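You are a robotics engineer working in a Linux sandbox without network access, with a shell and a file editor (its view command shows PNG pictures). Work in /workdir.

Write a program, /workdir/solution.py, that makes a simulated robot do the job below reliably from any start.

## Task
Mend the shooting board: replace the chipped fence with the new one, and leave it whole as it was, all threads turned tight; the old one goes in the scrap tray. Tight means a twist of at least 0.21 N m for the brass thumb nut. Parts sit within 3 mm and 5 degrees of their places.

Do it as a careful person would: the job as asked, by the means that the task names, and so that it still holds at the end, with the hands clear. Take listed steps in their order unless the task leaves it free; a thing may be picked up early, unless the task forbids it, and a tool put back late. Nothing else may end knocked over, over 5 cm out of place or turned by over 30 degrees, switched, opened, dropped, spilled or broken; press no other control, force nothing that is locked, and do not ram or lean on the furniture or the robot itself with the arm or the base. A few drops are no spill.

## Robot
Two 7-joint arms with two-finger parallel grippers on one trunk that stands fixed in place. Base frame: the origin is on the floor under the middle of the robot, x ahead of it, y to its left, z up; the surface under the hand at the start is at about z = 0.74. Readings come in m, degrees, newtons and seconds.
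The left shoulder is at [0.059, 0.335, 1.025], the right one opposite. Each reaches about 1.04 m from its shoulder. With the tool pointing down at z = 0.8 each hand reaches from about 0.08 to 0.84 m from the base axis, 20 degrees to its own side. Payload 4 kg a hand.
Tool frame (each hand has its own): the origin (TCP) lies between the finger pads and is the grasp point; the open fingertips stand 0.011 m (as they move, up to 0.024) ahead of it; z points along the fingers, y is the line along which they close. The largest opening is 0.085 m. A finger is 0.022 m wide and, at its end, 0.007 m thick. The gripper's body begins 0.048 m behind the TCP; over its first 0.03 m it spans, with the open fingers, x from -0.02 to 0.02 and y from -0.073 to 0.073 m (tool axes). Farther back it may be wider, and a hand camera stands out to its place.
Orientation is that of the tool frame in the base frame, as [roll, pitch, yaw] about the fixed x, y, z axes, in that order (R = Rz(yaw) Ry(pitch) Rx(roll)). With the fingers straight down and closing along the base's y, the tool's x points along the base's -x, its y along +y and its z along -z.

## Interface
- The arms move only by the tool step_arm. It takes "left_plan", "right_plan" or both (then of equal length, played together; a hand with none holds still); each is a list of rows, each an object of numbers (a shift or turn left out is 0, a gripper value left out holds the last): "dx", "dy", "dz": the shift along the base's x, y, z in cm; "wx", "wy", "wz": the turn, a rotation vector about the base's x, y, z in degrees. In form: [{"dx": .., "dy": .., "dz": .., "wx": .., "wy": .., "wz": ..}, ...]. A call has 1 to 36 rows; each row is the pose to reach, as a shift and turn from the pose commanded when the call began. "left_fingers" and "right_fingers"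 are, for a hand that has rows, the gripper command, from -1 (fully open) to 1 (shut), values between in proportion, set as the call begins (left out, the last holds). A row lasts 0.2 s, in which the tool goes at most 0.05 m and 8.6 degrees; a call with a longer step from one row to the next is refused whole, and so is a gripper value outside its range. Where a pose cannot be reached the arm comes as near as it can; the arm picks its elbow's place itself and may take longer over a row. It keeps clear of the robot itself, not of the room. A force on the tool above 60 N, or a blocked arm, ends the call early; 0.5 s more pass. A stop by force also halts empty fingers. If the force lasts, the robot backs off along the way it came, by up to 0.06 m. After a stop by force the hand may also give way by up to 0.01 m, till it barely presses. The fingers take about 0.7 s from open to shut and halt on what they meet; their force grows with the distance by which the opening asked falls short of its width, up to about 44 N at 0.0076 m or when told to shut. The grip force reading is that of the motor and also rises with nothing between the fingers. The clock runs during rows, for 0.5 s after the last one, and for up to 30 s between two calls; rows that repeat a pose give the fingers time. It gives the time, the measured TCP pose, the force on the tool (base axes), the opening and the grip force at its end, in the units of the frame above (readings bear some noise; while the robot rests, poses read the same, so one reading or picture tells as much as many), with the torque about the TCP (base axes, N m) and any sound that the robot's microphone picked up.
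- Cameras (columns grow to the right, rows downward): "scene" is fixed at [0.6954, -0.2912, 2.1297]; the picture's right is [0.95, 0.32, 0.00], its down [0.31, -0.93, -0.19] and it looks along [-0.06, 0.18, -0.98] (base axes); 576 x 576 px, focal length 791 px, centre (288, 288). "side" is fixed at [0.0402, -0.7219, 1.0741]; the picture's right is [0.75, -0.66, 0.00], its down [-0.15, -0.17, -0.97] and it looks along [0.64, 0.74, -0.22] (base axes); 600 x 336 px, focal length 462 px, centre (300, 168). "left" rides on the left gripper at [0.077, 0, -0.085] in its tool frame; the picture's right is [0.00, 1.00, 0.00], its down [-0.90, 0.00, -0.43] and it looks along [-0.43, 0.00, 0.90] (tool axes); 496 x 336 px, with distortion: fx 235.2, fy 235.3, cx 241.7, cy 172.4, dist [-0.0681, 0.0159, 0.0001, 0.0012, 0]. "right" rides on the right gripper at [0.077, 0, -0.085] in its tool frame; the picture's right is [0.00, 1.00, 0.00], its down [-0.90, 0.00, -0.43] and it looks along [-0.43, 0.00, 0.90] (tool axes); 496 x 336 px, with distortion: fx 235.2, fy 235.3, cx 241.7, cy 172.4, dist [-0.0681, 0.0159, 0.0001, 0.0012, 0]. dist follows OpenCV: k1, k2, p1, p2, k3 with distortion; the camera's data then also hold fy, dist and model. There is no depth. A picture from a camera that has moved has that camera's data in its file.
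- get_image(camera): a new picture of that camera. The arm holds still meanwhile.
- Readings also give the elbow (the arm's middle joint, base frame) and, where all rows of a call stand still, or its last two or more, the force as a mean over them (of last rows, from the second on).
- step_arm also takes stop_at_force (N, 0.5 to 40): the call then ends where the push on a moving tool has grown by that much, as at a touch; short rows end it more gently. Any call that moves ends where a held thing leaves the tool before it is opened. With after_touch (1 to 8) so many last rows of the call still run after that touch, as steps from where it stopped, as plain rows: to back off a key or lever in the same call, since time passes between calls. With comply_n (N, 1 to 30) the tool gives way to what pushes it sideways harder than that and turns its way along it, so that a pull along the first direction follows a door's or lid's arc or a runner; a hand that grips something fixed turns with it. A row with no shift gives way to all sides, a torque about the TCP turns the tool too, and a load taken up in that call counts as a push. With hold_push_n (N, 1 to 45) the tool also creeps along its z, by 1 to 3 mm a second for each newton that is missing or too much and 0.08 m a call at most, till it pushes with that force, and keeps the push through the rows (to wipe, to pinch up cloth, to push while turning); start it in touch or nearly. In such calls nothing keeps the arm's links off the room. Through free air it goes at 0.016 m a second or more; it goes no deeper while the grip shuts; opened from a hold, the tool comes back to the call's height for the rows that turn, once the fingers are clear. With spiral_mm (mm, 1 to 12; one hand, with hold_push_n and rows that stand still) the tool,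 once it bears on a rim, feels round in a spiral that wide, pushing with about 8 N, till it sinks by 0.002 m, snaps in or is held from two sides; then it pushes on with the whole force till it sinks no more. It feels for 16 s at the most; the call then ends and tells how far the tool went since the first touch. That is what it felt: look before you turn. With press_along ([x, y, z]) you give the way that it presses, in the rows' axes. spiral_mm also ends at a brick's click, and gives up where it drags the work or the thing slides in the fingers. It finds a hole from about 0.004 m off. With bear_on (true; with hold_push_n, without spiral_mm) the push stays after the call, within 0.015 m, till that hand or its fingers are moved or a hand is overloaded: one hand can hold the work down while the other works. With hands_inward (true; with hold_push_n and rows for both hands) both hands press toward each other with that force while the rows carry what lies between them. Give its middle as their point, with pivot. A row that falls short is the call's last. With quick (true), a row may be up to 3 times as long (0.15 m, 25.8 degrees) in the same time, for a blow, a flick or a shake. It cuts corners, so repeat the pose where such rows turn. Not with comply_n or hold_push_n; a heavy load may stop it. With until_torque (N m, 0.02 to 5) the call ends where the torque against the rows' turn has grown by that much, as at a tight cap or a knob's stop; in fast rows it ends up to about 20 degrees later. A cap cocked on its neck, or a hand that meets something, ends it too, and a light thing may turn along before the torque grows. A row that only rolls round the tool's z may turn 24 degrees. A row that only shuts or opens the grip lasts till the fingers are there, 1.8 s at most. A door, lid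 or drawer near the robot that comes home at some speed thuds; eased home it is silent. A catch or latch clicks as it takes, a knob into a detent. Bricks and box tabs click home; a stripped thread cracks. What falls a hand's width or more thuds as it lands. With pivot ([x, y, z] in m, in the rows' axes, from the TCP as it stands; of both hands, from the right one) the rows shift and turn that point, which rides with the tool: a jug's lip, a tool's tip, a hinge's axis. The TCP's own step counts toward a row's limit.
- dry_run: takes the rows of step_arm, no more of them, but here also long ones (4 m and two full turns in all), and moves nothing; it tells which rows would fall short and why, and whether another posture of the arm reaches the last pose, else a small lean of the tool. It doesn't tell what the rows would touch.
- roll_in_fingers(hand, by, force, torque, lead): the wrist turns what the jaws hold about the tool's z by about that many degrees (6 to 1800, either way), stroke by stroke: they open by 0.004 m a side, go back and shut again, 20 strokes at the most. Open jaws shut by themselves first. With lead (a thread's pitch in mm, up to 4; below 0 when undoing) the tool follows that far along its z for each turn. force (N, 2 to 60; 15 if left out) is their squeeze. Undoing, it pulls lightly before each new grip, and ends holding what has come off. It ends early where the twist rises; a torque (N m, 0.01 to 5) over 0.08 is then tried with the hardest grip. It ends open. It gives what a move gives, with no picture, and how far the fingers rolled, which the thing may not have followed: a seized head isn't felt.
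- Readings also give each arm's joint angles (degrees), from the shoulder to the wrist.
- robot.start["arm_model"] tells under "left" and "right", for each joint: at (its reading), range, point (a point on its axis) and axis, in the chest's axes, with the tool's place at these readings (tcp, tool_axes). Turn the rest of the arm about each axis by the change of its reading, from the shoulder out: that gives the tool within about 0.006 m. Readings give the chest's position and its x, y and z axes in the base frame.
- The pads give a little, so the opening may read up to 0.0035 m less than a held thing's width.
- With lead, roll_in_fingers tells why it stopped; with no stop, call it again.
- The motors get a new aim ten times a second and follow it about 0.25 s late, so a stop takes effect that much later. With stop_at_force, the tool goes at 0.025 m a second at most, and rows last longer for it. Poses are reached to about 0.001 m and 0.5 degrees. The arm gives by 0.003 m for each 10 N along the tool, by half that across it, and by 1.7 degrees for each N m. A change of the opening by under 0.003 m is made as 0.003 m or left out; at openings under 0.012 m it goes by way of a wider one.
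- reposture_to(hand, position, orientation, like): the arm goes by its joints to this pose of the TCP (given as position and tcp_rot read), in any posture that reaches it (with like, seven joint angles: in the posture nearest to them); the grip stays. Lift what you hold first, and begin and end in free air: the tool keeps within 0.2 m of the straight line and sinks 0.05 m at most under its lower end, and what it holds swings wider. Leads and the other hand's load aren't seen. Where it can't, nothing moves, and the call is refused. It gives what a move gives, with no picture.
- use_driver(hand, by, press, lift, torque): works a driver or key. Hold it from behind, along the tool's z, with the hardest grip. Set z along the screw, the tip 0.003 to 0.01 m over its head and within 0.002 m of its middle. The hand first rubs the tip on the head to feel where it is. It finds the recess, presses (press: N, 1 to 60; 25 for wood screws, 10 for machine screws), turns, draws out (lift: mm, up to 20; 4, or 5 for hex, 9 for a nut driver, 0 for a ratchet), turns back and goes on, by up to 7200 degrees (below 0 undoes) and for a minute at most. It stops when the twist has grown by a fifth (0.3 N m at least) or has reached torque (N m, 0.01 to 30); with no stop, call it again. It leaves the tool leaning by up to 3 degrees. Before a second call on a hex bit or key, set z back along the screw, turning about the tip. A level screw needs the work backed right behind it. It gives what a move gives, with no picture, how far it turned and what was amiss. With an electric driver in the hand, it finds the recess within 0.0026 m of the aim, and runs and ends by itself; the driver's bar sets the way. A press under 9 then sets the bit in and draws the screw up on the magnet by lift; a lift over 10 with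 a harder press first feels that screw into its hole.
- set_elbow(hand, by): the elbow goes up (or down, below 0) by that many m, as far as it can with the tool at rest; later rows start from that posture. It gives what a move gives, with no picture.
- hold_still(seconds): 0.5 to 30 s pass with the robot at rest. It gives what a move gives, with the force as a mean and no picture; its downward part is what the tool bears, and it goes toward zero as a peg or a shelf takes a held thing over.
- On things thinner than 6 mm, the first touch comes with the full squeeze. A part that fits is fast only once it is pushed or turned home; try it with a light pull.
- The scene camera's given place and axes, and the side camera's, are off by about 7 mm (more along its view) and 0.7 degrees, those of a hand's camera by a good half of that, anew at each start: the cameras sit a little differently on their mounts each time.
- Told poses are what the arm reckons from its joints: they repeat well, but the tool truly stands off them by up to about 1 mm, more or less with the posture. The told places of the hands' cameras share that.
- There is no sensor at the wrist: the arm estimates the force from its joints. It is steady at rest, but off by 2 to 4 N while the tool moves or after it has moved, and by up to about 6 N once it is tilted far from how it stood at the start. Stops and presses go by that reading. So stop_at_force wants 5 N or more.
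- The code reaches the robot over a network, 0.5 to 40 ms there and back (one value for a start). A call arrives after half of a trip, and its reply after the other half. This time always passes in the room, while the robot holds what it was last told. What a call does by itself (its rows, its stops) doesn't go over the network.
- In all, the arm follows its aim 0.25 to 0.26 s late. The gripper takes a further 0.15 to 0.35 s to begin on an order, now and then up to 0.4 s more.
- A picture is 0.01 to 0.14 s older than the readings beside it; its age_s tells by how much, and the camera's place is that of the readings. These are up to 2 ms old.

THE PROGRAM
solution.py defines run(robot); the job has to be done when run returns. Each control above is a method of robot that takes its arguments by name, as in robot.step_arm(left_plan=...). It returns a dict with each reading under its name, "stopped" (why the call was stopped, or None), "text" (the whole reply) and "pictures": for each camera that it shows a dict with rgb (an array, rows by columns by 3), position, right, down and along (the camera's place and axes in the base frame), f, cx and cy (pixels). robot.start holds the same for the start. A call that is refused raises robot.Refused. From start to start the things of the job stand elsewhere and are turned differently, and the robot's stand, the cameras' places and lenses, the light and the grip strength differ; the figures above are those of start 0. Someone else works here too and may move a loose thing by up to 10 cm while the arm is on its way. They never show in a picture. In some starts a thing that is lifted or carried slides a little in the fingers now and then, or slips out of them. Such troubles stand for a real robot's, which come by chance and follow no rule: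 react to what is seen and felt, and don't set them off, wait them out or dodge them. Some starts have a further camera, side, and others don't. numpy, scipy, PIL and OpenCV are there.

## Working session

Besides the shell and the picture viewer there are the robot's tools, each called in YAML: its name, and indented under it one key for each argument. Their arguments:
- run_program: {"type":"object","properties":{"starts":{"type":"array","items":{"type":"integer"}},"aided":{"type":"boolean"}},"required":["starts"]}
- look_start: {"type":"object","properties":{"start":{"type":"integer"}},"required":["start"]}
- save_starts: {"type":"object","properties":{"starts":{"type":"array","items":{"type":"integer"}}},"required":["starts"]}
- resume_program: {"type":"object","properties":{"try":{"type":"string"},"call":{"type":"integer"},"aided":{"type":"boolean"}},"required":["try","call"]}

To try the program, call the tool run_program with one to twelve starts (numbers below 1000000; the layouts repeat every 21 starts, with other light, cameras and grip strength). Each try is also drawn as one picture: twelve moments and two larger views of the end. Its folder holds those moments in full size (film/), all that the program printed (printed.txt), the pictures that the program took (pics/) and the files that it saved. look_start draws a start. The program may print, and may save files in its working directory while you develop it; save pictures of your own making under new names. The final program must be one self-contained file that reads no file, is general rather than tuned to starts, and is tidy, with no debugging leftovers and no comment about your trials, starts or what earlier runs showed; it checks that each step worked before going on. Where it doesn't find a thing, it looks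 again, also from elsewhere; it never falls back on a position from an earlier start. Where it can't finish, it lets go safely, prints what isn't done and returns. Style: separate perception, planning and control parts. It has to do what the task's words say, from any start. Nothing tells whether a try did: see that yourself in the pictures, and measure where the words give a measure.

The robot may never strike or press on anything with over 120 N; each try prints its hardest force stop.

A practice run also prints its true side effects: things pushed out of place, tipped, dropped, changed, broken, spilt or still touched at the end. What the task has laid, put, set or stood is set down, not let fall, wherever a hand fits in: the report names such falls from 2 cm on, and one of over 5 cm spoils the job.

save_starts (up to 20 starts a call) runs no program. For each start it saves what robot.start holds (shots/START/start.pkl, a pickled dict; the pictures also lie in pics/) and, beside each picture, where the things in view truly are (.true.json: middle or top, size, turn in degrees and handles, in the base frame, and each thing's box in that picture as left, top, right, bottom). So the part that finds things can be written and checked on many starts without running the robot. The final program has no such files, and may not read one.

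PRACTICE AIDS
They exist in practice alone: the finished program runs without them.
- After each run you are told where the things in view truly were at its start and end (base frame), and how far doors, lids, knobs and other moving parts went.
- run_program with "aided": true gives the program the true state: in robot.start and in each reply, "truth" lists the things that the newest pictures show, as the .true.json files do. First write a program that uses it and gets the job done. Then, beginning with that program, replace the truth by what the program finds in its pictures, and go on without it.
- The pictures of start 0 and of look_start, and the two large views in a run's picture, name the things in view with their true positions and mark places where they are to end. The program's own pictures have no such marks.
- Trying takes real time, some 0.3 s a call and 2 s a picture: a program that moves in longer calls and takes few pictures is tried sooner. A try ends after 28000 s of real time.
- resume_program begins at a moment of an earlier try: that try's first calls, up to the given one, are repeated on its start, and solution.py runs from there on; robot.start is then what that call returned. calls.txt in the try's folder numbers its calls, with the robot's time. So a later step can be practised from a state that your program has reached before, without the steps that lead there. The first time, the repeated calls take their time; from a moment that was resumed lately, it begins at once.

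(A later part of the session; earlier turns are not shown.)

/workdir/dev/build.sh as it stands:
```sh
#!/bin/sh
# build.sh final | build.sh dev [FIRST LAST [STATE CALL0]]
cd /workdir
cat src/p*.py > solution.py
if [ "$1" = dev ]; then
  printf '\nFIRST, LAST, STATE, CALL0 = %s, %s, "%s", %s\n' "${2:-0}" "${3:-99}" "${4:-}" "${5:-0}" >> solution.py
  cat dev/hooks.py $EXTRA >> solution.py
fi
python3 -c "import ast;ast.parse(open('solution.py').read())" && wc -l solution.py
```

```bash
cd /workdir && head -c 28000 src/p5_job.py
```

```text
# ======================================================================================================
# The job
# ======================================================================================================

THREAD_TURN = 2160.0    # from a tight nut to one that lies loose on its stud's tip
TIGHT_TWIST = 0.30      # N m, as read; well above the 0.21 asked for
PARKING_X = 0.38        # an idle hand waits this far ahead, in line with its shoulder
ATTEMPTS = 8


class Thing:
    """A thing and where it is believed to be: on the table, or carried by the board or by a hand."""

    def __init__(self, kind, seat=None):
        self.kind, self.seat = kind, seat
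        self.carrier, self.local, self.lost, self.fitted = None, None, True, False

    @property
    def frame(self):
        """The pose; None until the thing or what carries it has been seen."""
        if self.carrier is None:
            return self.local
        return None if self.carrier.frame is None else self.carrier.frame @ self.local

    def put_at(self, frame, carrier=None):
        self.carrier, self.lost, self.fitted = carrier, False, False
        self.local = frame if carrier is None else inverse(carrier.frame) @ frame

    def lose(self):
        self.put_at(self.frame)
        self.lost = True


class Bench:
    """The things of the job, and the looking that keeps track of them."""

    LOOKOUTS = ((0.52, -0.05), (0.50, -0.33), (0.33, -0.10), (0.52, 0.12), (0.33, -0.38), (0.60, -0.20), (0.33, 0.15))

    def __init__(self, robot):
        self.robot = robot
        x, y = STUD_LINE
        bar_z = BOARD_TOP + OLD_FENCE.height
        self.board, self.tray = Thing(BOARD), Thing(TRAY)
        self.old, self.new = Thing(OLD_FENCE, pose((x, y, BOARD_TOP))), Thing(NEW_FENCE, pose((x, y, BOARD_TOP)))
        self.bar = Thing(BAR, pose((x, y, bar_z)))
        self.nuts = [Thing(NUT, pose((x + side * STUD_SPAN / 2, y, bar_z + BAR.height))) for side in (-1, 1)]
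        self.things = [self.board, self.tray, self.old, self.new, self.bar, *self.nuts]
        for part in (self.old, self.bar, *self.nuts):
            self.seat(part)

    def seat(self, part, height=0.0):
        part.carrier, part.local, part.lost, part.fitted = self.board, raised(part.seat, height), False, True

    def lay(self, thing, frame):
        """Note that a thing lies at this pose; on the board, it goes along with that."""
        if thing.seat is None:
            thing.put_at(level(*frame[:2, 3], TABLE_Z, yaw_of(frame)))
        else:
            x, y, _ = transform(inverse(self.board.frame), place_of(frame))
            thing.put_at(frame, self.board if abs(x) < BOARD.length / 2 and abs(y) < BOARD.width / 2 else None)

    def others(self, thing):
        """Everything else whose place is known, as (kind, pose) pairs."""
        return [(other.kind, other.frame) for other in self.things if other is not thing and not other.lost
                and not (other.carrier is self.board and self.board.lost)]

    def terrain(self, without=None, extra=()):
        """What a hand must pass over; a lost thing counts where it was last."""
        return Terrain([*extra] + [(thing.kind, thing.frame) for thing in self.things
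                                   if thing is not without and thing.frame is not None])

    def is_in_tray(self, part):
        corners = transform(inverse(self.tray.frame) @ part.frame, part.kind.shape.corners)
        return not part.lost and (np.abs(corners) < (TRAY.length / 2, TRAY.width / 2, 0.05)).all() \
            and abs(wrap(tilt_of(part.frame), 90)) < 4

    def is_in_the_way(self, part):
        """Whether a part lies where the fence, or the fingers that hold it, must go."""
        x, y, _ = transform(inverse(self.board.frame @ self.new.seat) @ part.frame, part.kind.shape.points).T
        return ((np.abs(x) < NEW_FENCE.length / 2 + 0.01) & (np.abs(y) < 0.036)).any()

    def see_board(self, view):
        """Bring the board's pose up to date; tells whether it is where it was."""
        self.lay(self.board, self.board.frame)
        fit = fit_pose(view, BOARD, self.board.frame, (0.004, 0.004, 0.001, 0.25, 0.25, 2), self.others(self.board))
        if fit.good:
            self.board.put_at(fit.frame)
        return fit.good

    def is_seen_in_place(self, view, thing, slack):
        """Whether a thing, whose ends may be hidden, is where it is believed to be."""
        fit = fit_pose(view, thing.kind, thing.frame, (0.001, slack, 0.002, 0.5, 1, 1), self.others(thing),
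                       reaches=(7, 5, 3, 2, 2))
        return fit.lengthwise_support > 0.65 and fit.colour > 0.5 and is_near(fit.frame, thing.frame, slack, 4)

    def see_lying(self, view, thing):
        """Bring the pose of a loose thing up to date; tells whether it is in the picture."""
        kind, others = thing.kind, self.others(thing)
        fit = fit_pose(view, kind, thing.frame, (0.004, 0.004, 0.003, 0.5, 0.5, 2), others)
        if fit.support < 0.85 or fit.colour < 0.7:
            fit = best_fit([fit, discover(view, kind, others)])
        if fit.good:
            self.lay(thing, grounded(kind, settled(kind, fit.frame), place_of(view.camera), Terrain(others)))
        return fit.good

    def see_load(self, view, hand):
        """Measure how the held thing lies in the fingers, where it may have slid or tipped; tells whether it could."""
        part = hand.load
        spread, reaches = (0.002, 0.002, 0.003, 0.4, 0.5, 1), (6, 4, 3, 2, 2)
        fit = fit_pose(view, part.kind, part.frame, spread, reaches=reaches)
        if fit.support < 0.85:
            slid = best_fit(fit_pose(view, part.kind, raised(part.frame, rise), spread, reaches=reaches)
                            for rise in (0.004, -0.004, -0.008, -0.012))
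            fit = slid if slid.support > fit.support + 0.05 else fit
        if fit.support < 0.7:
            guesses = [part.frame @ pose((x, 0, z)) @ spin("y", pitch)
                       for x in (0, -0.008, 0.008) for z in (0, -0.008) for pitch in (0, -10, 10, -25, 25)]
            tipped = best_fit(fit_pose(view, part.kind, guess, (0.006, 0.002, 0.004, 0.5, 6, 1)) for guess in guesses)
            fit = tipped if tipped.support > fit.support + 0.15 else fit
        if fit.good:
            part.put_at(fit.frame, hand)
        return fit.good

    def search(self, hand, thing, not_at=()):
        """Look for a thing from above the table, from one place after another."""
        thing.lost = True
        for view in self._overviews(hand, thing):
            fit = discover(view, thing.kind, self.others(thing))
            if fit.support > 0.68 and fit.colour > 0.65 and fit.spill < 0.5 \
                    and all(np.linalg.norm(fit.frame[:2, 3] - frame[:2, 3]) > 0.03 for frame in not_at):
                self.lay(thing, settled(thing.kind, fit.frame))
                return
        raise Trouble(f"the {thing.kind.name} is nowhere to be seen")

    def _overviews(self, hand, thing):
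        tools = [tool_pose((x, y, TABLE_Z + 0.33), 0, 25) for x, y in self.LOOKOUTS]
        if thing.local is not None:
            x, y = thing.frame[:2, 3]
            tools.sort(key=lambda tool: np.hypot(tool[0, 3] + 0.08 - x, tool[1, 3] - y))
            if thing.seat is not None:
                tools.insert(0, hand.arm.viewpoint(NUT, level(x, y, TABLE_Z + 0.04), 0.16))
        for tool in tools:
            if tool is not None and hand.arm.reaches(tool):
                with contextlib.suppress(FellShort):
                    hand.travel(tool, hand.FULL_OPENING)
                yield hand.look()
        yield View(self.robot.get_image(camera="scene")["pictures"]["scene"])


class Handler:
    """What one hand does with the things on the bench."""

    def __init__(self, robot, name, bench):
        self.bench, self.hand = bench, Hand(robot, name, bench.terrain)
        self.arm, self.side = self.hand.arm, np.sign(self.hand.arm.shoulder[1])
        self.snags, self.bad_spots = [], []

    # ---- Looking ------------------------------------------------------------------------------------

    def park(self):
        self.hand.travel(tool_pose((PARKING_X, self.arm.shoulder[1], TABLE_Z + 0.28), 0), Hand.FULL_OPENING)

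    def calibrate(self):
        """Find how the hand's camera sits by looking at the board from three sides."""
        hand, bench, board, views = self.hand, self.bench, self.bench.board, []
        if board.lost:
            bench.search(hand, board)
        hand.mount = np.eye(4)
        for swing in (-100, 0, 100):
            eye = board.frame @ pose((-0.02, self.side * 0.04, 0))
            tool = level(*eye[:2, 3], TABLE_Z, self.arm.azimuth(eye) + swing) @ tool_pose((-0.075, 0, 0.135), 0)
            while not self.arm.reaches(tool):
                tool = displaced(tool, 0.01 * (self.arm.shoulder - place_of(tool)) * (1, 1, 0))
            hand.travel(tool)
            views.append(hand.look())
        for offset in (0.007, 0.003):
            guesses = [displaced(board.frame, (x * offset, y * offset, 0)) for x in (-1, 0, 1) for y in (-1, 0, 1)]
            fits = [best_fit(fit_pose(view, BOARD, guess, (0.008, 0.008, 0.005, 0.8, 0.8, 3), bench.others(board))
                             for guess in guesses) for view in views]
            mount, frame, misfit = calibrate_mount(views, fits)
            board.put_at(frame)
            for view in views:
                view.camera = view.told @ mount
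        if misfit > 2.5 or sum(fit.good for fit in fits) < 2:
            board.lose()
            raise Trouble("the views of the board do not agree")
        hand.mount, hand.calibrated = mount, True

    def find(self, thing):
        """Bring the open hand close over a thing, looking until it is seen where it was expected."""
        hand, bench, not_at = self.hand, self.bench, []
        for _ in range(6):
            if bench.board.lost:
                bench.search(hand, bench.board)
            searched = thing.lost
            if searched:
                bench.search(hand, thing, not_at)
            expected = thing.frame
            viewpoint = self.arm.viewpoint(thing.kind, expected, max(0.055, thing.kind.width))
            if viewpoint is None:
                raise Trouble(f"the {thing.kind.name} is out of reach")
            hand.travel(viewpoint, min(thing.kind.width + 0.026, Hand.FULL_OPENING))
            view = hand.look()
            if thing.fitted:
                bench.board.lost = not bench.see_board(view)
                if not bench.board.lost:
                    return
            elif not bench.see_lying(view, thing):
                not_at += [expected] * searched
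                thing.lose()
            elif np.linalg.norm(transform(thing.frame, thing.kind.middle)
                                - transform(expected, thing.kind.middle)) < 0.02:
                return
        raise Trouble(f"the {thing.kind.name} does not stay in one place")

    # ---- Taking and putting down --------------------------------------------------------------------

    def grasps(self, part):
        """The ways to take a part, less those in which the fingers have met something."""
        return (grasp for grasp in grasps(self.arm, part.kind, part.frame, self.bench.terrain(part))
                if not any(is_near(grasp.tool, snag, 0.012, 15) for snag in self.snags))

    def reach_down(self, tool, opening):
        """Come down on a tool pose from above, feeling for anything in the way."""
        hand = self.hand
        hand.travel(tool, opening)
        if not hand.move(tool, step=0.005, stop_at_force=10) and hand.frame[2, 3] > tool[2, 3] + 0.002:
            self.snags.append(tool)
            hand.move(raised(hand.aim, 0.03))
            raise Trouble("the fingers met something on their way down")

    def take(self, part, grasp):
        hand = self.hand
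        self.reach_down(grasp.tool, grasp.opening)
        if not hand.grip(grasp.width):
            hand.set_fingers(grasp.opening)
            hand.back_off(0.03)
            raise Trouble(f"the fingers did not close on the {part.kind.name}")
        local = inverse(hand.frame) @ grasp.tool @ inverse(grasp.grip)
        local[1, 3] -= transform(local, part.kind.middle)[1]
        part.put_at(hand.frame @ local, hand)
        hand.load, self.snags = part, []
        hand.aim = displaced(hand.aim, difference(hand.frame, hand.aim)[:3] * (1, 1, 0))
        self.lift()

    def lift(self):
        """Raise the load straight up until it is seen to be clear of everything near it."""
        hand, part = self.hand, self.hand.load
        if hand.lag() > 0.002:
            hand.move(raised(hand.aim, hand.lag()))
        start = hand.aim
        for extra in (0, 0.01, 0.01):
            if not hand.move(hand.above(raised(hand.aim, extra)), step=0.005, stop_at_force=12):
                hand.move(start, step=0.005, stop_at_force=15)
                hand.release()
                hand.back_off(0.03)
                raise Trouble(f"the {part.kind.name} sticks")
            if self.bench.see_load(hand.look(), hand) and hand.above(hand.aim)[2, 3] < hand.aim[2, 3] + 0.005:
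                return

    def pick(self, part, goal, suits=lambda grasp: True):
        """Take a part in a suitable grasp with which it can be put at goal, first setting it right if need be."""
        for _ in range(6):
            self.find(part)
            terrain = self.bench.terrain(part)
            for grasp in self.grasps(part) if tilt_of(part.frame) < 12 else ():
                if abs(grasp.grip[0, 3]) < 0.035 and suits(grasp) \
                        and tool_to_place(self.arm, part.kind, goal, grasp.grip, grasp.width, terrain) is not None:
                    self.take(part, grasp)
                    return
            self.set_right(part)
        raise Trouble(f"the {part.kind.name} cannot be taken")

    def spots_for(self, part, wish):
        bench = self.bench
        reserved = [(NEW_FENCE, bench.board.frame @ bench.new.seat)] + self.bad_spots
        other_hand = (PARKING_X, -self.arm.shoulder[1])
        return (spot for spot in free_spots(part.kind, bench.terrain(part, reserved), bench.board.frame, wish)
                if np.linalg.norm(spot[:2, 3] - other_hand) > 0.27)

    def placement(self, part, grips, spots):
        """The best attitude and spot for a part with one of these (grip, width) pairs: their index and the tool pose."""
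        terrain = self.bench.terrain(part)
        for attitude, spot in itertools.product(better_attitudes(part.kind, part.frame), spots):
            frame = part.kind.resting(*place_of(spot), spin("z", yaw_of(spot)) @ attitude)
            for index, (grip, width) in enumerate(grips):
                tool = tool_to_place(self.arm, part.kind, frame, grip, width, terrain)
                if tool is not None:
                    return index, tool
        return None, None

    def set_right(self, part):
        """Bring a part that lies badly one step nearer to lying the right way up, in the open and within reach."""
        terrain, options = self.bench.terrain(part), list(self.grasps(part))
        if part.kind is NUT:
            spots = turning_spots(self.arm, terrain, self.spots_for(part, place_of(part.frame)))
        else:
            spots = self.spots_for(part, transform(self.bench.board.frame, (-0.24, self.side * 0.1, 0)))
        index, tool = self.placement(part, [(grasp.grip, grasp.width) for grasp in options],
                                     itertools.islice(spots, 4))
        if tool is None:
            self.drag(part)
        else:
            self.take(part, options[index])
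            self.put(tool @ inverse(options[index].grip))

    def drag(self, part):
        """Draw a part with the fingertips on its top to where there is room to grip it."""
        hand, plan = self.hand, drag_for(self.arm, part.kind, part.frame, self.bench.terrain(part))
        self.snags = []
        if plan is None:
            raise Trouble(f"there is no getting at the {part.kind.name}")
        tool, shift = plan
        hand.set_fingers(0.0)
        hand.travel(tool)
        hand.touch_down(raised(tool, -0.004))
        hand.move(raised(hand.aim, hand.lag() - 0.002))
        hand.move(displaced(hand.aim, shift), step=0.004)
        hand.move(raised(hand.aim, 0.03))
        self.bench.lay(part, displaced(part.frame, shift))

    def tool_for(self, frame):
        """The tool pose that puts the load at this pose, or at one that looks the same."""
        hand = self.hand
        kind, grip = hand.load.kind, inverse(hand.load.local)
        tool = tool_to_place(self.arm, kind, frame, grip, hand.width, self.bench.terrain(hand.load))
        return self.arm.handiest(kind, frame, grip) @ grip if tool is None else tool

    def carry_over(self, frame):
        """Bring the load over this pose, allowing for how it has slid in the fingers. Returns the last view."""
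        hand = self.hand
        for _ in range(3):
            goal = self.tool_for(frame)
            hand.travel(goal)
            view = hand.look()
            if self.bench.see_load(view, hand) and is_near(self.tool_for(frame), goal, 0.003, 2):
                break
        return view

    def set_down(self, frame):
        """Lower the load from over this pose until it touches, let go and come away."""
        hand, part, goal = self.hand, self.hand.load, self.tool_for(frame)
        if not hand.touch_down(raised(goal, -0.008)) or hand.frame[2, 3] > goal[2, 3] + 0.009:
            self.bad_spots.append((part.kind, frame))
            hand.move(raised(hand.aim, 0.02), step=0.01)
            raise Trouble(f"the {part.kind.name} did not come to rest where it should")
        placed = goal @ part.local
        hand.move(raised(hand.aim, hand.lag() - 0.0005))
        hand.release()
        self.bench.lay(part, placed)
        hand.back_off(0.055)
        if not self.bench.see_lying(hand.look(), part):
            part.lose()

    def put(self, frame):
        """Bring the load to this pose and leave it there. A place that the hand does not get to is not tried again."""
        try:
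            self.carry_over(frame)
        except FellShort:
            self.bad_spots.append((self.hand.load.kind, frame))
            raise
        self.set_down(frame)

    def lay_aside(self, wish):
        """Set the load down on the free spot nearest to a point."""
        hand, part = self.hand, self.hand.load
        _, tool = self.placement(part, [(inverse(part.local), hand.width)],
                                 itertools.islice(self.spots_for(part, wish), 150))
        if tool is None:
            raise Trouble(f"there is no room for the {part.kind.name}")
        self.put(tool @ part.local)

    # ---- Onto the studs -----------------------------------------------------------------------------

    def line_up(self, seat, height):
        """Hold the load over its seat with its underside at this height above the board's underside."""
        hand, bench, station = self.hand, self.bench, raised(seat, height - seat[2, 3])
        for _ in range(8):
            view = hand.look()
            if not bench.see_load(view, hand):
                raise Trouble(f"the {hand.load.kind.name} cannot be made out in the fingers")
            if not bench.see_board(view):
                self.lift()
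                raise Trouble("the board has moved")
            error = difference(self.tool_for(bench.board.frame @ station), hand.frame)
            if np.linalg.norm(error[:2]) > 0.01:
                return False
            if np.linalg.norm(error[:2]) < 0.0004 and abs(error[2]) < 0.002 and np.abs(error[3:]).max() < 0.5:
                break
            hand.move(displaced(hand.aim, error), step=0.005, stop_at_force=8)
        return True

    def slide_on(self, seat):
        """Bring the load down over the stud or studs until it rests on its seat."""
        hand, part, board = self.hand, self.hand.load, self.bench.board

        def height():
            return (inverse(board.frame) @ part.frame)[2, 3]

        for radius in (0.0012, 0.0018, 0.0018, 0.0025, 0.003):
            hand.travel(self.tool_for(board.frame @ seat))
            if not self.line_up(seat, STUD_TOP + 0.003):
                continue
            for _ in range(6):
                hand.ease_down(height() - seat[2, 3] + 0.004)
                if height() < seat[2, 3] + 0.002:
                    return
                if hand.feel_round(radius if height() > STUD_TOP - 0.002 else 0.0009):
                    continue
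                if height() > STUD_TOP - 0.002:
                    break
                hand.move(raised(hand.aim, hand.lag() + 0.002))
                if not self.line_up(seat, height()):
                    break
            self.lift()
        raise Trouble(f"the {part.kind.name} does not go over the studs")

    def check_seated(self, parts):
        """Make sure in a picture that these parts sit in their places."""
        bench, view = self.bench, self.hand.look()
        if not bench.see_board(view):
            bench.board.lost = True
            raise Trouble("the board has moved")
        for part in parts:
            if not bench.is_seen_in_place(view, part, 0.003):
                raise Trouble(f"the {part.kind.name} does not sit in its place")

    # ---- Threads ------------------------------------------------------------------------------------

    def strokes_for(self, nut):
        strokes = self.arm.strokes_for(self.bench.board.frame @ nut.seat)
        if strokes is None:
            raise Trouble("the stud is out of reach")
        return strokes

    def reach_round(self, nut):
        """Put the open fingers round a nut on its stud."""
        self.find(nut)
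        _, grip, _ = self.strokes_for(nut)
        self.reach_down(level(*place_of(nut.frame), self.arm.azimuth(nut.frame)) @ grip, NUT.width + 0.014)

    def swing_to(self, nut, grip, twist):
        """With the open fingers round a nut, turn the hand to this twist and close on it again."""
        hand, frame = self.hand, level(*place_of(nut.frame), self.arm.azimuth(nut.frame))
        now = wrap(heading_of(hand.aim) - yaw_of(frame))
        start = frame @ spin("z", now) @ grip
        path = [] if is_near(start, hand.aim, 0.01, 4) else straight_path(hand.aim, start, 0.005, 5)
        path += screw_path(start, frame[:2, 3], twist - now, turn_step=20)
        if not hand.follow(path, quick=True) or not hand.grip(NUT.width):
            hand.release()
            hand.back_off(0.03)
            raise Trouble("the fingers did not close on the nut")

    def turn(self, nut, angle, **options):
        """Turn the gripped nut, following its thread up or down. Returns the angle turned."""
        hand, board = self.hand, self.bench.board
        height, heading = nut.local[2, 3] - nut.seat[2, 3], heading_of(hand.aim)

        def height_after(turned):
            return np.clip(height + turned / 360 * PITCH, 0, THREAD_TURN / 360 * PITCH)

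        if not hand.follow(screw_path(hand.aim, nut.frame[:2, 3], angle, height_after(angle) - height), **options):
            angle = angle / 2 + wrap(heading_of(hand.aim) - heading - angle / 2)
        elif abs(angle) > 40:    # the stud holds the hand over its true place
            shift = 0.6 * difference(hand.frame, hand.aim)[:3] * (1, 1, 0)
            board.local, hand.aim = displaced(board.local, shift), displaced(hand.aim, shift)
        self.bench.seat(nut, height_after(angle))
        return angle

    def unscrew(self, nut):
        """Undo a nut stroke by stroke and lift it off."""
        hand = self.hand
        self.reach_round(nut)
        _, grip, swing = self.strokes_for(nut)
        for _ in range(int(1.5 * THREAD_TURN / (2 * swing))):
            self.swing_to(nut, grip, -swing)
            at_tip = nut.local[2, 3] - nut.seat[2, 3] > (THREAD_TURN - swing) / 360 * PITCH
            self.turn(nut, swing if at_tip else 2 * swing)
            if at_tip:
                loose = inverse(hand.frame) @ level(*place_of(nut.frame), heading_of(hand.frame))
                if hand.comes_up():
                    nut.put_at(hand.frame @ loose, hand)
                    hand.load = nut
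                    self.lift()
                    return
                self.turn(nut, swing)
            hand.release()
        raise Trouble("the nut does not come off")

    def start_thread(self, nut):
        """Put the held nut on its stud's tip and turn it until a pull shows that the thread has caught."""
        hand, tip = self.hand, THREAD_TURN / 360 * PITCH
        swing = min(self.strokes_for(nut)[2], 70)
        for _ in range(4):
            self.slide_on(raised(nut.seat, tip))
            hand.move(raised(hand.aim, hand.lag() - 0.001))
            hand.follow(screw_path(hand.aim, nut.frame[:2, 3], -swing, -swing / 360 * PITCH))
            if not hand.comes_up():
                hand.release()
                self.bench.seat(nut, tip - swing / 360 * PITCH)
                return
            self.lift()
        raise Trouble("the thread does not catch")

    def tighten(self, nut):
        """Run a nut down stroke by stroke until the twist it holds is measured to be tight."""
        hand, (_, grip, swing) = self.hand, self.strokes_for(nut)
        for _ in range(int(1.5 * THREAD_TURN / (2 * swing)) + 4):
            self.swing_to(nut, grip, swing)
            room = 2 * swing
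            if (nut.local[2, 3] - nut.seat[2, 3]) / PITCH * 360 - 180 > room:
                self.turn(nut, -room)
                hand.release()
                continue
            twists = []
            room += self.turn(nut, 16 - room, until_torque=0.35)
            while room >= 4 and len(twists) < 10 and (len(twists) < 3 or np.mean(twists[-3:]) < TIGHT_TWIST + 0.05):
                room += self.turn(nut, -4)
                twists.append(hand.torque[2])
            loaded = hand.torque[2]
            hand.release()
            if loaded - hand.torque[2] > TIGHT_TWIST:
                self.bench.seat(nut)
                return
        raise Trouble("the nut does not get tight")


class Job:
    """The steps of the repair. Each can be begun afresh after a Trouble."""

    def __init__(self, robot):
        self.robot, self.bench = robot, Bench(robot)
        self.right, self.left = Handler(robot, "right", self.bench), Handler(robot, "left", self.bench)

    def steps(self):
        bench = self.bench
        near, far = bench.nuts
        return [("find the board, the scrap tray and the new fence", self.survey),
                ("take off the near nut", lambda: self.take_off(near, (-0.01, 0.0))),
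                ("take off the far nut", lambda: self.take_off(far, (0.06, 0.0))),
                ("take off the clamping bar", lambda: self.take_off(bench.bar, (0.03, -0.136))),
                ("take off the chipped fence", lambda: self.take_off(bench.old, (0.03, 0.07))),
                ("lay the chipped fence in the scrap tray", self.scrap),
                ("fit the new fence", lambda: self.fit_block(bench.new)),
                ("fit the clamping bar", lambda: self.fit_block(bench.bar)),
                ("screw on and tighten the far nut", lambda: self.fit_nut(far)),
                ("screw on and tighten the near nut", lambda: self.fit_nut(near)),
                ("check the mended board", self.inspect)]

    def survey(self):
        self.left.park()
        if not self.right.hand.calibrated:
            self.right.calibrate()
        for thing in (self.bench.tray, self.bench.new):
            if thing.lost:
                self.bench.search(self.right.hand, thing)

    def take_off(self, part, aside):
        """Take a part off the studs and lay it on the deck, near a point given in the board's frame."""
        right, bench = self.right, self.bench
        if part.lost:
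            right.find(part)
        if part.kind is NUT and part.fitted:
            right.unscrew(part)
        
```

```bash
cd /workdir && tail -c +27700 src/p5_job.py; cat dev/hooks.py; cat dev/lg.sh dev/ed.py dev/show.py
```

```text
part, aside):
        """Take a part off the studs and lay it on the deck, near a point given in the board's frame."""
        right, bench = self.right, self.bench
        if part.lost:
            right.find(part)
        if part.kind is NUT and part.fitted:
            right.unscrew(part)
        elif bench.is_in_the_way(part) or part is bench.old and part.frame[1, 3] < bench.board.frame[1, 3] - 0.07:
            right.pick(part, bench.board.frame @ pose((*aside, BOARD_TOP + 0.02)))
        else:
            return
        right.lay_aside(transform(bench.board.frame, (*aside, 0)))

    def scrap(self):
        left, bench = self.left, self.bench
        self.right.park()
        if not left.hand.calibrated:
            left.calibrate()
        left.find(bench.tray)
        left.find(bench.old)
        if bench.is_in_tray(bench.old):
            return
        floor = raised(bench.tray.frame, TRAY_FLOOR)
        left.pick(bench.old, floor)
        if not bench.is_seen_in_place(left.carry_over(floor), bench.tray, 0.008):
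            raise Trouble("the scrap tray has been moved")
        left.set_down(floor)
        if not bench.is_in_tray(bench.old):
            raise Trouble("the chipped fence is not in the tray")

    def fit_block(self, part):
        right, bench = self.right, self.bench
        self.left.park()
        right.pick(part, bench.board.frame @ part.seat)
        right.slide_on(part.seat)
        right.hand.release()
        bench.seat(part)
        right.hand.back_off(0.06)
        right.check_seated([part])

    def fit_nut(self, nut):
        right = self.right
        if nut.fitted:
            right.reach_round(nut)
        else:
            lean = right.strokes_for(nut)[0]
            right.pick(nut, self.bench.board.frame @ nut.seat, lambda grasp: lean <= grasp.lean <= 25)
            right.start_thread(nut)
        right.tighten(nut)
        right.hand.back_off(0.04)

    def inspect(self):
        right, bench = self.right, self.bench
        right.find(bench.bar)
        right.hand.travel(right.arm.viewpoint(BAR, bench.bar.frame, 0.09), Hand.FULL_OPENING)
        right.check_seated([bench.bar, *bench.nuts])

    def empty_hands(self):
        for handler in (self.left, self.right):
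            if handler.hand.load is not None:
                handler.lift()
                handler.lay_aside(place_of(handler.hand.frame))

    def attempt(self, step):
        """Do a step, beginning afresh with empty hands after a trouble; tells whether it got done."""
        for _ in range(ATTEMPTS):
            try:
                self.empty_hands()
                step()
                return True
            except (Trouble, self.robot.Refused) as trouble:
                print(f"Trouble: {trouble}.")
        return False

    def run(self):
        steps = self.steps()
        while steps and self.attempt(steps[0][1]):
            steps.pop(0)
        self.attempt(self.left.park)
        self.attempt(self.right.park)
        print("Not done: " + "; ".join(name for name, _ in steps) + "." if steps else "The board is mended.")


def run(robot):
    Job(robot).run()


# ---------------- development hooks ----------------
import pickle, sys, time as _time, traceback
_LOG = open('log.txt', 'w', buffering=1)
def _log(*a): print(*a, file=_LOG)
def _r(v, n=1): return np.round(np.asarray(v, float), n).tolist()
_MM = np.repeat([1e3, 1], 3)
class _Rec:
    def __init__(s, robot):
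        s._robot = robot; s.start = robot.start; s.Refused = robot.Refused; s.n = CALL0; s.last = robot.start; s.truth = []; s.job = None
    def step_arm(s, **kw):
        s.n += 1
        o = s._robot.step_arm(**kw); s.last = o; return o
    def get_image(s, **kw):
        s.n += 1
        o = s._robot.get_image(**kw); s.truth = o.get('truth', [])
        pickle.dump((o, s.last, _state(s.job)), open(f'p{s.n:04d}_{kw["camera"]}.pkl', 'wb'))
        _log(f'{s.n:4d} PIC', kw['camera'], ' '.join(f"{t['name'].split()[-1] if 'fence' not in t['name'] else t['name'][:3]}{_r(np.array(t['centre'])*1e3,0)}/{t['yaw']:.0f}/{t['tilt']}".replace('.0','').replace(' ','') for t in s.truth if 'centre' in t and 'leaf' not in t['name']))
        return o
def _state(job):
    H = (job.left.hand, job.right.hand)
    car = {id(job.bench.board): 'board', id(H[0]): 'left', id(H[1]): 'right'}
    return dict(things=[(car.get(id(t.carrier)), t.local, t.lost, t.fitted) for t in job.bench.things],
                hands={h.name: (h.aim, h.mount, h.calibrated, None if h.load is None else job.bench.things.index(h.load), h.width) for h in H})
def _restore(job, st):
    car = {'board': job.bench.board, 'left': job.left.hand, 'right': job.right.hand, None: None}
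    for t, (c, l, lost, fitted) in zip(job.bench.things, st['things']): t.carrier, t.local, t.lost, t.fitted = car[c], l, lost, fitted
    for h in (job.left.hand, job.right.hand):
        h.aim, h.mount, h.calibrated, i, h.width = st['hands'][h.name]; h.load = None if i is None else job.bench.things[i]
_follow = Hand.follow
def _f(self, path, opening=None, **o):
    who = '<'.join(f.name for f in traceback.extract_stack()[-2:-5:-1])
    try: return _follow(self, path, opening, **o)
    finally:
        R = self.robot; L = R.last; h = self.name
        _log(f"{R.n:4d} {L['time']:.0f}s {h[0]} {who} n{len(path)} p{_r(place_of(self.frame)*1e3)} h{heading_of(self.frame):.0f} e{_r(difference(self.frame, self.aim)*_MM)} F{_r(self.force)} Tz{self.torque[2]} o{self.opening*1e3:.1f}/{L[h+'_gripper_force']:.0f} q{[int(q) for q in L[h+'_joint angles']]}".replace(', ', ','), L.get('heard') or '', (L['stopped'] or '')[:110])
Hand.follow = _f
_fit = fit_pose
def fit_pose(view, kind, guess, spread, others=(), **k):
    F = _fit(view, kind, guess, spread, others, **k)
    who = traceback.extract_stack()[-2].name
    if not who.startswith('<') and who != 'discover':
        _log(f"       fit {who} {_fs(kind, F)} d{_r(difference(F.frame, guess)*_MM)}".replace(', ', ','))
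    return F
def _fs(kind, F):
    if F.frame is None: return kind.name + ' none'
    return f"{kind.name} s{F.support:.2f} c{F.colour:.2f}/{F.spill:.2f} m{_r(transform(F.frame, UP*kind.height/2)*1e3)} y{yaw_of(F.frame):.1f} t{tilt_of(F.frame):.0f}".replace(', ', ',')
_disc = discover
def discover(view, kind, others):
    t = _time.time(); F = _disc(view, kind, others); _log(f"       discover {_fs(kind, F)} {_time.time()-t:.1f}s"); return F
_cal = calibrate_mount
def calibrate_mount(*a):
    m, b, mis = _cal(*a); _log('       mount', _r(difference(m, np.eye(4))*_MM, 2), _r(place_of(b)*1e3), round(yaw_of(b), 2), 'misfit', round(mis, 1)); return m, b, mis
_attempt = Job.attempt
def _a(self, step):
    R = self.robot
    def wrapped():
        pickle.dump(_state(self), open(f'state{R.n:04d}.pkl', 'wb'))
        name = next((n for n, s in self._steps if s == step), 'other')
        _log(f'==== {name} at call {R.n} t={R.last["time"]:.0f} real={_time.time()-_T0:.0f}')
        try: return step()
        except Exception as e: _log('!!!!', repr(e)); raise
    return _attempt(self, wrapped)
Job.attempt = _a
_T0 = _time.time()
def run(robot):
    R = _Rec(robot); job = R.job = Job(R)
    if STATE: _restore(job, pickle.load(open(STATE, 'rb')) if 'state' in STATE else pickle.load(open(STATE, 'rb'))[2])
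    job._steps = job.steps()[FIRST:LAST]
    job.steps = lambda: list(job._steps)
    (globals().get('special') or Job.run)(job)
    print('sim', R.last['time'], 'calls', R.n, 'real', round(_time.time() - _T0))
#!/bin/sh
# lg.sh run from to [width]: condensed log
awk -v a=${2:-0} -v b=${3:-9999} '{ if ($1 ~ /^[0-9]+$/) n=$1+0; if (n>=a && n<=b) print }' /workdir/runs/$1/log.txt | grep -v "${SKIP:-swing_to\|turn<\|release<unscrew\|release<tighten}" | sed 's/ q\[[^]]*\]//; s/stopped in row \([0-9]*\) ([a-z]* hand): /STOP\1 /; s/; the commanded.*//; s/shooting //; s/thumb //' | cut -c1-${4:-200}
def edit(p, *pairs):
    p='/workdir/src/'+{1:'p1_geometry',2:'p2_perception',3:'p3_planning',4:'p4_control',5:'p5_job'}[p]+'.py' if isinstance(p,int) else p
    s=open(p).read()
    for a,b in pairs:
        assert s.count(a)==1,(p,a,s.count(a))
        s=s.replace(a,b)
    open(p,'w').write(s)
# show.py run cols scale [crop x0,y0,x1,y1] calls...
import sys
exec(open('/workdir/dev/t_util.py').read())
run,cols,sc=sys.argv[1],int(sys.argv[2]),float(sys.argv[3])
args=sys.argv[4:]; crop=None
if ',' in args[0]: crop=list(map(int,args[0].split(','))); args=args[1:]
ims=[]
for a in args:
    f=glob.glob(f'/workdir/runs/{run}/p{int(a):04d}_*.pkl')[0]
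    v=load(f); im=v.rgb[...,::-1].astype(np.uint8)
    if crop: im=im[crop[1]:crop[3],crop[0]:crop[2]]
    im=cv2.resize(im,None,fx=sc,fy=sc,interpolation=cv2.INTER_CUBIC)
    cv2.putText(im,a,(5,16),0,0.5,(0,255,255),1); ims.append(im)
sheet(ims,cols)
```

```bash
cd /workdir && dev/build.sh dev 0 99 && ls runs | tail -20; df -h . | tail -1
```

```text
1743 solution.py
015_start0
016_start0
017_start0
018_start0
019_start1
019_start12
019_start3
019_start4
020_start1
020_start10
020_start12
020_start14
020_start15
020_start16
020_start17
020_start18
020_start19
020_start20
020_start6
020_start9
/dev/vda        252G  2.9G   79G   4% /
```

run_program:
  starts: [6,12,14,15,16,19,20,2,7,8,13,11]
  aided: true

```text
start 6: the program ran to its end; ended at 903 s after 496 calls; force stops 0; side effects: none; picture: runs/021_start6/film.png
truly, at the start (base frame, m): new fence middle [0.617, -0.373, 0.752], turned 32.0 degrees; clamping bar middle [0.72, -0.135, 0.803], turned -90.0 degrees; brass thumb nut middle [0.67, -0.135, 0.818], turned -90.0 degrees; brass thumb nut middle [0.77, -0.135, 0.818], turned -90.0 degrees; chipped fence middle [0.72, -0.135, 0.784], turned -90.0 degrees; scrap tray top [0.695, 0.197, 0.746], turned -90.0 degrees; shooting board middle [0.69, -0.065, 0.781], turned -90.0 degrees; scrap tray middle [0.695, 0.197, 0.756], turned -90.0 degrees
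truly, at the end (base frame, m): new fence middle [0.719, -0.136, 0.784], turned 90.0 degrees; clamping bar middle [0.72, -0.136, 0.803], turned -90.0 degrees; brass thumb nut middle [0.669, -0.135, 0.818], turned 7.0 degrees; brass thumb nut middle [0.769, -0.135, 0.818], turned -48.0 degrees; chipped fence middle [0.695, 0.198, 0.758], turned -90.0 degrees; scrap tray top [0.695, 0.197, 0.746], turned -90.0 degrees; scrap tray middle [0.695, 0.197, 0.756], turned -90.0 degrees
Trouble: the thumb nut left the fingers.
The board is mended.
sim 903.5 calls 496 real 1000

start 12: the program ran to its end; ended at 914 s after 489 calls; force stops 0; side effects: none; picture: runs/021_start12/film.png
truly, at the start (base frame, m): new fence middle [0.781, -0.425, 0.752], turned -158.0 degrees; clamping bar middle [0.72, -0.185, 0.803], turned -90.0 degrees; brass thumb nut middle [0.67, -0.185, 0.818], turned -90.0 degrees; brass thumb nut middle [0.77, -0.185, 0.818], turned -90.0 degrees; chipped fence middle [0.72, -0.185, 0.784], turned -90.0 degrees; scrap tray top [0.695, 0.147, 0.746], turned -90.0 degrees; scrap tray middle [0.695, 0.147, 0.756], turned -90.0 degrees; shooting board middle [0.69, -0.115, 0.781], turned -90.0 degrees
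truly, at the end (base frame, m): new fence middle [0.72, -0.185, 0.784], turned -90.0 degrees; clamping bar middle [0.72, -0.185, 0.803], turned -90.0 degrees; brass thumb nut middle [0.67, -0.185, 0.818], turned -115.0 degrees; brass thumb nut middle [0.77, -0.185, 0.818], turned -105.0 degrees; chipped fence middle [0.695, 0.147, 0.758], turned -90.0 degrees; scrap tray top [0.695, 0.147, 0.746], turned -90.0 degrees
The board is mended.
sim 914.4 calls 489 real 969

start 14: the program ran to its end; ended at 896 s after 489 calls; force stops 0; side effects: none; picture: runs/021_start14/film.png
truly, at the start (base frame, m): new fence middle [0.567, -0.385, 0.752], turned -170.0 degrees; clamping bar middle [0.72, -0.135, 0.803], turned -90.0 degrees; brass thumb nut middle [0.67, -0.135, 0.818], turned -90.0 degrees; brass thumb nut middle [0.77, -0.135, 0.818], turned -90.0 degrees; chipped fence middle [0.72, -0.135, 0.784], turned -90.0 degrees; scrap tray top [0.695, 0.197, 0.746], turned -90.0 degrees; shooting board middle [0.69, -0.065, 0.781], turned -90.0 degrees; scrap tray middle [0.695, 0.197, 0.756], turned -90.0 degrees
truly, at the end (base frame, m): new fence middle [0.72, -0.136, 0.784], turned -90.0 degrees; clamping bar middle [0.721, -0.135, 0.803], turned -90.0 degrees; brass thumb nut middle [0.67, -0.135, 0.818], turned 12.0 degrees; brass thumb nut middle [0.77, -0.135, 0.818], turned -52.0 degrees; chipped fence middle [0.695, 0.197, 0.758], turned -90.0 degrees; scrap tray top [0.695, 0.197, 0.746], turned -90.0 degrees; scrap tray middle [0.695, 0.197, 0.756], turned -90.0 degrees
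The board is mended.
sim 896.2 calls 489 real 968

start 15: the program ran to its end; ended at 876 s after 511 calls; force stops 0; side effects: none; picture: runs/021_start15/film.png
truly, at the start (base frame, m): new fence middle [0.575, -0.281, 0.752], turned -33.0 degrees; clamping bar middle [0.62, -0.035, 0.803], turned -90.0 degrees; brass thumb nut middle [0.57, -0.035, 0.818], turned -90.0 degrees; brass thumb nut middle [0.67, -0.035, 0.818], turned -90.0 degrees; chipped fence middle [0.62, -0.035, 0.784], turned -90.0 degrees; scrap tray top [0.595, 0.297, 0.746], turned -90.0 degrees; scrap tray middle [0.595, 0.297, 0.756], turned -90.0 degrees; shooting board middle [0.59, 0.035, 0.781], turned -90.0 degrees
truly, at the end (base frame, m): new fence middle [0.621, -0.046, 0.784], turned -88.0 degrees; clamping bar middle [0.622, -0.047, 0.803], turned -89.0 degrees; brass thumb nut middle [0.571, -0.048, 0.826], turned 12.0 degrees; brass thumb nut middle [0.671, -0.045, 0.818], turned 13.0 degrees; chipped fence middle [0.595, 0.296, 0.758], turned -90.0 degrees; scrap tray top [0.595, 0.297, 0.746], turned -90.0 degrees; scrap tray middle [0.595, 0.297, 0.756], turned -90.0 degrees
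Trouble: the thumb nut left the fingers.
Trouble: the fingers did not close on the thumb nut.
Trouble: the thumb nut left the fingers.
Trouble: the thumb nut left the fingers.
Trouble: the thumb nut sticks.
Trouble: the thumb nut sticks.
Trouble: the thumb nut sticks.
Trouble: the thumb nut sticks.
Trouble: the thumb nut sticks.
Trouble: the thumb nut sticks.
Not done: screw on and tighten the near nut; check the mended board.
sim 876.2 calls 511 real 898

start 16: the program ran to its end; ended at 942 s after 528 calls; force stops 0; side effects: none; picture: runs/021_start16/film.png
truly, at the start (base frame, m): new fence middle [0.723, -0.474, 0.752], turned 140.0 degrees; clamping bar middle [0.72, -0.185, 0.803], turned -90.0 degrees; brass thumb nut middle [0.67, -0.185, 0.818], turned -90.0 degrees; brass thumb nut middle [0.77, -0.185, 0.818], turned -90.0 degrees; chipped fence middle [0.72, -0.185, 0.784], turned -90.0 degrees; scrap tray top [0.695, 0.147, 0.746], turned -90.0 degrees; scrap tray middle [0.695, 0.147, 0.756], turned -90.0 degrees; shooting board middle [0.69, -0.115, 0.781], turned -90.0 degrees
truly, at the end (base frame, m): new fence middle [0.719, -0.185, 0.784], turned 90.0 degrees; clamping bar middle [0.72, -0.185, 0.803], turned -90.0 degrees; brass thumb nut middle [0.669, -0.185, 0.818], turned 6.0 degrees; brass thumb nut middle [0.769, -0.185, 0.818], turned -102.0 degrees; chipped fence middle [0.695, 0.147, 0.758], turned -90.0 degrees; scrap tray top [0.695, 0.147, 0.746], turned -90.0 degrees
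Trouble: the clamping bar left the fingers.
Trouble: the clamping bar left the fingers.
The board is mended.
sim 942.0 calls 528 real 995

start 19: the program ran to its end; ended at 856 s after 439 calls; force stops 0; side effects: none; picture: runs/021_start19/film.png
truly, at the start (base frame, m): new fence middle [0.469, -0.213, 0.752], turned 76.0 degrees; clamping bar middle [0.62, -0.035, 0.803], turned -90.0 degrees; brass thumb nut middle [0.57, -0.035, 0.818], turned -90.0 degrees; brass thumb nut middle [0.67, -0.035, 0.818], turned -90.0 degrees; chipped fence middle [0.62, -0.035, 0.784], turned -90.0 degrees; scrap tray top [0.595, 0.297, 0.746], turned -90.0 degrees; scrap tray middle [0.595, 0.297, 0.756], turned -90.0 degrees; shooting board middle [0.59, 0.035, 0.781], turned -90.0 degrees; shooting board leaflet middle [0.857, 0.105, 0.873], turned -90.0 degrees
truly, at the end (base frame, m): new fence middle [0.621, -0.035, 0.784], turned 90.0 degrees; clamping bar middle [0.621, -0.035, 0.803], turned -90.0 degrees; brass thumb nut middle [0.57, -0.035, 0.818], turned 3.0 degrees; brass thumb nut middle [0.67, -0.035, 0.818], turned 9.0 degrees; chipped fence middle [0.595, 0.296, 0.758], turned -90.0 degrees; scrap tray top [0.595, 0.297, 0.746], turned -90.0 degrees; scrap tray middle [0.595, 0.297, 0.756], turned -90.0 degrees
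The board is mended.
sim 855.8 calls 439 real 872

start 20: the program ran to its end; ended at 895 s after 487 calls; force stops 0; side effects: none; picture: runs/021_start20/film.png
truly, at the start (base frame, m): new fence middle [0.748, -0.388, 0.752], turned -145.0 degrees; clamping bar middle [0.72, -0.135, 0.803], turned -90.0 degrees; brass thumb nut middle [0.67, -0.135, 0.818], turned -90.0 degrees; brass thumb nut middle [0.77, -0.135, 0.818], turned -90.0 degrees; chipped fence middle [0.72, -0.135, 0.784], turned -90.0 degrees; scrap tray top [0.695, 0.197, 0.746], turned -90.0 degrees; shooting board middle [0.69, -0.065, 0.781], turned -90.0 degrees; scrap tray middle [0.695, 0.197, 0.756], turned -90.0 degrees
truly, at the end (base frame, m): new fence middle [0.72, -0.135, 0.784], turned -90.0 degrees; clamping bar middle [0.721, -0.135, 0.803], turned -90.0 degrees; brass thumb nut middle [0.671, -0.135, 0.818], turned 9.0 degrees; brass thumb nut middle [0.771, -0.135, 0.818], turned -50.0 degrees; chipped fence middle [0.696, 0.197, 0.758], turned -90.0 degrees; scrap tray top [0.695, 0.197, 0.746], turned -90.0 degrees; scrap tray middle [0.695, 0.197, 0.756], turned -90.0 degrees
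The board is mended.
sim 895.5 calls 487 real 950

start 2: the program ran to its end; ended at 829 s after 427 calls; force stops 0; side effects: none; picture: runs/021_start2/film.png
truly, at the start (base frame, m): new fence middle [0.532, -0.393, 0.752], turned -137.0 degrees; clamping bar middle [0.62, -0.135, 0.803], turned -90.0 degrees; brass thumb nut middle [0.57, -0.135, 0.818], turned -90.0 degrees; brass thumb nut middle [0.67, -0.135, 0.818], turned -90.0 degrees; chipped fence middle [0.62, -0.135, 0.784], turned -90.0 degrees; scrap tray top [0.595, 0.197, 0.746], turned -90.0 degrees; scrap tray middle [0.595, 0.197, 0.756], turned -90.0 degrees; shooting board middle [0.59, -0.065, 0.781], turned -90.0 degrees; shooting board leaflet middle [0.825, -0.089, 0.873], turned -90.0 degrees
truly, at the end (base frame, m): new fence middle [0.619, -0.136, 0.784], turned -90.0 degrees; clamping bar middle [0.62, -0.136, 0.803], turned -90.0 degrees; brass thumb nut middle [0.57, -0.136, 0.818], turned 13.0 degrees; brass thumb nut middle [0.67, -0.136, 0.818], turned 14.0 degrees; chipped fence middle [0.596, 0.196, 0.758], turned -90.0 degrees; scrap tray top [0.595, 0.197, 0.746], turned -90.0 degrees; scrap tray middle [0.595, 0.197, 0.756], turned -90.0 degrees; shooting board middle [0.59, -0.066, 0.781], turned -90.0 degrees
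Trouble: the clamping bar left the fingers.
The board is mended.
sim 828.7 calls 427 real 901

start 7: the program ran to its end; ended at 809 s after 411 calls; force stops 0; side effects: none; picture: runs/021_start7/film.png
truly, at the start (base frame, m): new fence middle [0.742, -0.245, 0.752], turned -82.0 degrees; clamping bar middle [0.62, -0.035, 0.803], turned -90.0 degrees; brass thumb nut middle [0.57, -0.035, 0.818], turned -90.0 degrees; brass thumb nut middle [0.67, -0.035, 0.818], turned -90.0 degrees; chipped fence middle [0.62, -0.035, 0.784], turned -90.0 degrees; scrap tray top [0.595, 0.297, 0.746], turned -90.0 degrees; shooting board middle [0.59, 0.035, 0.781], turned -90.0 degrees; scrap tray middle [0.595, 0.297, 0.756], turned -90.0 degrees; shooting board leaflet middle [0.827, 0.149, 0.873], turned -89.0 degrees
truly, at the end (base frame, m): new fence middle [0.619, -0.035, 0.784], turned -90.0 degrees; clamping bar middle [0.619, -0.035, 0.803], turned -91.0 degrees; brass thumb nut middle [0.57, -0.035, 0.818], turned 8.0 degrees; brass thumb nut middle [0.67, -0.036, 0.818], turned 19.0 degrees; chipped fence middle [0.595, 0.297, 0.758], turned -90.0 degrees; scrap tray top [0.595, 0.297, 0.746], turned -90.0 degrees; scrap tray middle [0.595, 0.297, 0.756], turned -90.0 degrees
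The board is mended.
sim 808.7 calls 411 real 865

start 8: the program ran to its end; ended at 845 s after 446 calls; force stops 0; side effects: none; picture: runs/021_start8/film.png
truly, at the start (base frame, m): new fence middle [0.578, -0.348, 0.752], turned 25.0 degrees; clamping bar middle [0.67, -0.135, 0.803], turned -90.0 degrees; brass thumb nut middle [0.62, -0.135, 0.818], turned -90.0 degrees; brass thumb nut middle [0.72, -0.135, 0.818], turned -90.0 degrees; chipped fence middle [0.67, -0.135, 0.784], turned -90.0 degrees; scrap tray top [0.645, 0.197, 0.746], turned -90.0 degrees; shooting board middle [0.64, -0.065, 0.781], turned -90.0 degrees; scrap tray middle [0.645, 0.197, 0.756], turned -90.0 degrees; shooting board leaflet middle [0.907, -0.151, 0.873], turned -91.0 degrees
truly, at the end (base frame, m): new fence middle [0.67, -0.135, 0.784], turned 90.0 degrees; clamping bar middle [0.67, -0.135, 0.803], turned -90.0 degrees; brass thumb nut middle [0.62, -0.135, 0.818], turned 10.0 degrees; brass thumb nut middle [0.72, -0.135, 0.818], turned -22.0 degrees; chipped fence middle [0.646, 0.196, 0.758], turned -90.0 degrees; scrap tray top [0.645, 0.197, 0.746], turned -90.0 degrees; scrap tray middle [0.645, 0.197, 0.756], turned -90.0 degrees
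The board is mended.
sim 844.6 calls 446 real 905

start 13: the program ran to its end; ended at 971 s after 548 calls; force stops 0; side effects: none; picture: runs/021_start13/film.png
truly, at the start (base frame, m): new fence middle [0.597, -0.207, 0.752], turned 91.0 degrees; clamping bar middle [0.67, -0.035, 0.803], turned -90.0 degrees; brass thumb nut middle [0.62, -0.035, 0.818], turned -90.0 degrees; brass thumb nut middle [0.72, -0.035, 0.818], turned -90.0 degrees; chipped fence middle [0.67, -0.035, 0.784], turned -90.0 degrees; scrap tray top [0.645, 0.297, 0.746], turned -90.0 degrees; scrap tray middle [0.645, 0.297, 0.756], turned -90.0 degrees; shooting board middle [0.64, 0.035, 0.781], turned -90.0 degrees
truly, at the end (base frame, m): new fence middle [0.674, -0.034, 0.784], turned 91.0 degrees; clamping bar middle [0.674, -0.035, 0.803], turned -90.0 degrees; brass thumb nut middle [0.624, -0.036, 0.818], turned -12.0 degrees; brass thumb nut middle [0.724, -0.034, 0.818], turned 8.0 degrees; chipped fence middle [0.645, 0.297, 0.758], turned -90.0 degrees; scrap tray top [0.645, 0.297, 0.746], turned -90.0 degrees; scrap tray middle [0.645, 0.297, 0.756], turned -90.0 degrees
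Trouble: the chipped fence left the fingers.
Trouble: the fingers did not close on the nut.
Trouble: the thumb nut left the fingers.
The board is mended.
sim 970.9 calls 548 real 957

start 11: the program ran to its end; ended at 895 s after 462 calls; force stops 0; side effects: none; picture: runs/021_start11/film.png
truly, at the start (base frame, m): new fence middle [0.727, -0.436, 0.752], turned -170.0 degrees; clamping bar middle [0.67, -0.185, 0.803], turned -90.0 degrees; brass thumb nut middle [0.62, -0.185, 0.818], turned -90.0 degrees; brass thumb nut middle [0.72, -0.185, 0.818], turned -90.0 degrees; chipped fence middle [0.67, -0.185, 0.784], turned -90.0 degrees; scrap tray top [0.645, 0.147, 0.746], turned -90.0 degrees; scrap tray middle [0.645, 0.147, 0.756], turned -90.0 degrees; shooting board middle [0.64, -0.115, 0.781], turned -90.0 degrees
truly, at the end (base frame, m): new fence middle [0.671, -0.185, 0.784], turned 90.0 degrees; clamping bar middle [0.67, -0.185, 0.803], turned -90.0 degrees; brass thumb nut middle [0.62, -0.185, 0.818], turned 7.0 degrees; brass thumb nut middle [0.72, -0.185, 0.818], turned 12.0 degrees; chipped fence middle [0.645, 0.146, 0.758], turned -90.0 degrees; scrap tray top [0.645, 0.147, 0.746], turned -90.0 degrees; scrap tray middle [0.645, 0.147, 0.756], turned -90.0 degrees; shooting board middle [0.64, -0.115, 0.781], turned -90.0 degrees
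Trouble: the fingers did not close on the new fence.
Trouble: the clamping bar left the fingers.
The board is mended.
sim 894.5 calls 462 real 935
```

```bash
cd /workdir && grep "====\|!!!!" runs/021_start15/log.txt; cat runs/021_start15/printed.txt | tail -20
```

```text
==== find the board, the scrap tray and the new fence at call 0 t=0 real=0
==== take off the near nut at call 13 t=30 real=24
!!!! Trouble('the thumb nut left the fingers')
==== take off the near nut at call 60 t=169 real=183
!!!! Trouble('the fingers did not close on the thumb nut')
==== take off the near nut at call 104 t=238 real=249
==== take off the far nut at call 104 t=238 real=249
==== take off the clamping bar at call 159 t=390 real=430
==== take off the chipped fence at call 175 t=412 real=455
==== lay the chipped fence in the scrap tray at call 191 t=436 real=481
==== fit the new fence at call 218 t=479 real=517
==== fit the clamping bar at call 278 t=534 real=563
==== screw on and tighten the far nut at call 314 t=567 real=590
==== screw on and tighten the near nut at call 405 t=744 real=782
!!!! Trouble('the thumb nut left the fingers')
==== screw on and tighten the near nut at call 413 t=764 real=799
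!!!! Trouble('the thumb nut left the fingers')
==== screw on and tighten the near nut at call 453 t=806 real=842
!!!! Trouble('the thumb nut sticks')
==== screw on and tighten the near nut at call 464 t=819 real=853
!!!! Trouble('the thumb nut sticks')
==== screw on and tighten the near nut at call 473 t=830 real=862
!!!! Trouble('the thumb nut sticks')
==== screw on and tighten the near nut at call 482 t=840 real=871
!!!! Trouble('the thumb nut sticks')
==== screw on and tighten the near nut at call 491 t=851 real=879
!!!! Trouble('the thumb nut sticks')
==== screw on and tighten the near nut at call 500 t=862 real=887
!!!! Trouble('the thumb nut sticks')
==== other at call 509 t=872 real=896
==== other at call 510 t=873 real=897
Trouble: the thumb nut left the fingers.
Trouble: the fingers did not close on the thumb nut.
Trouble: the thumb nut left the fingers.
Trouble: the thumb nut left the fingers.
Trouble: the thumb nut sticks.
Trouble: the thumb nut sticks.
Trouble: the thumb nut sticks.
Trouble: the thumb nut sticks.
Trouble: the thumb nut sticks.
Trouble: the thumb nut sticks.
Not done: screw on and tighten the near nut; check the mended board.
sim 876.2 calls 511 real 898
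```

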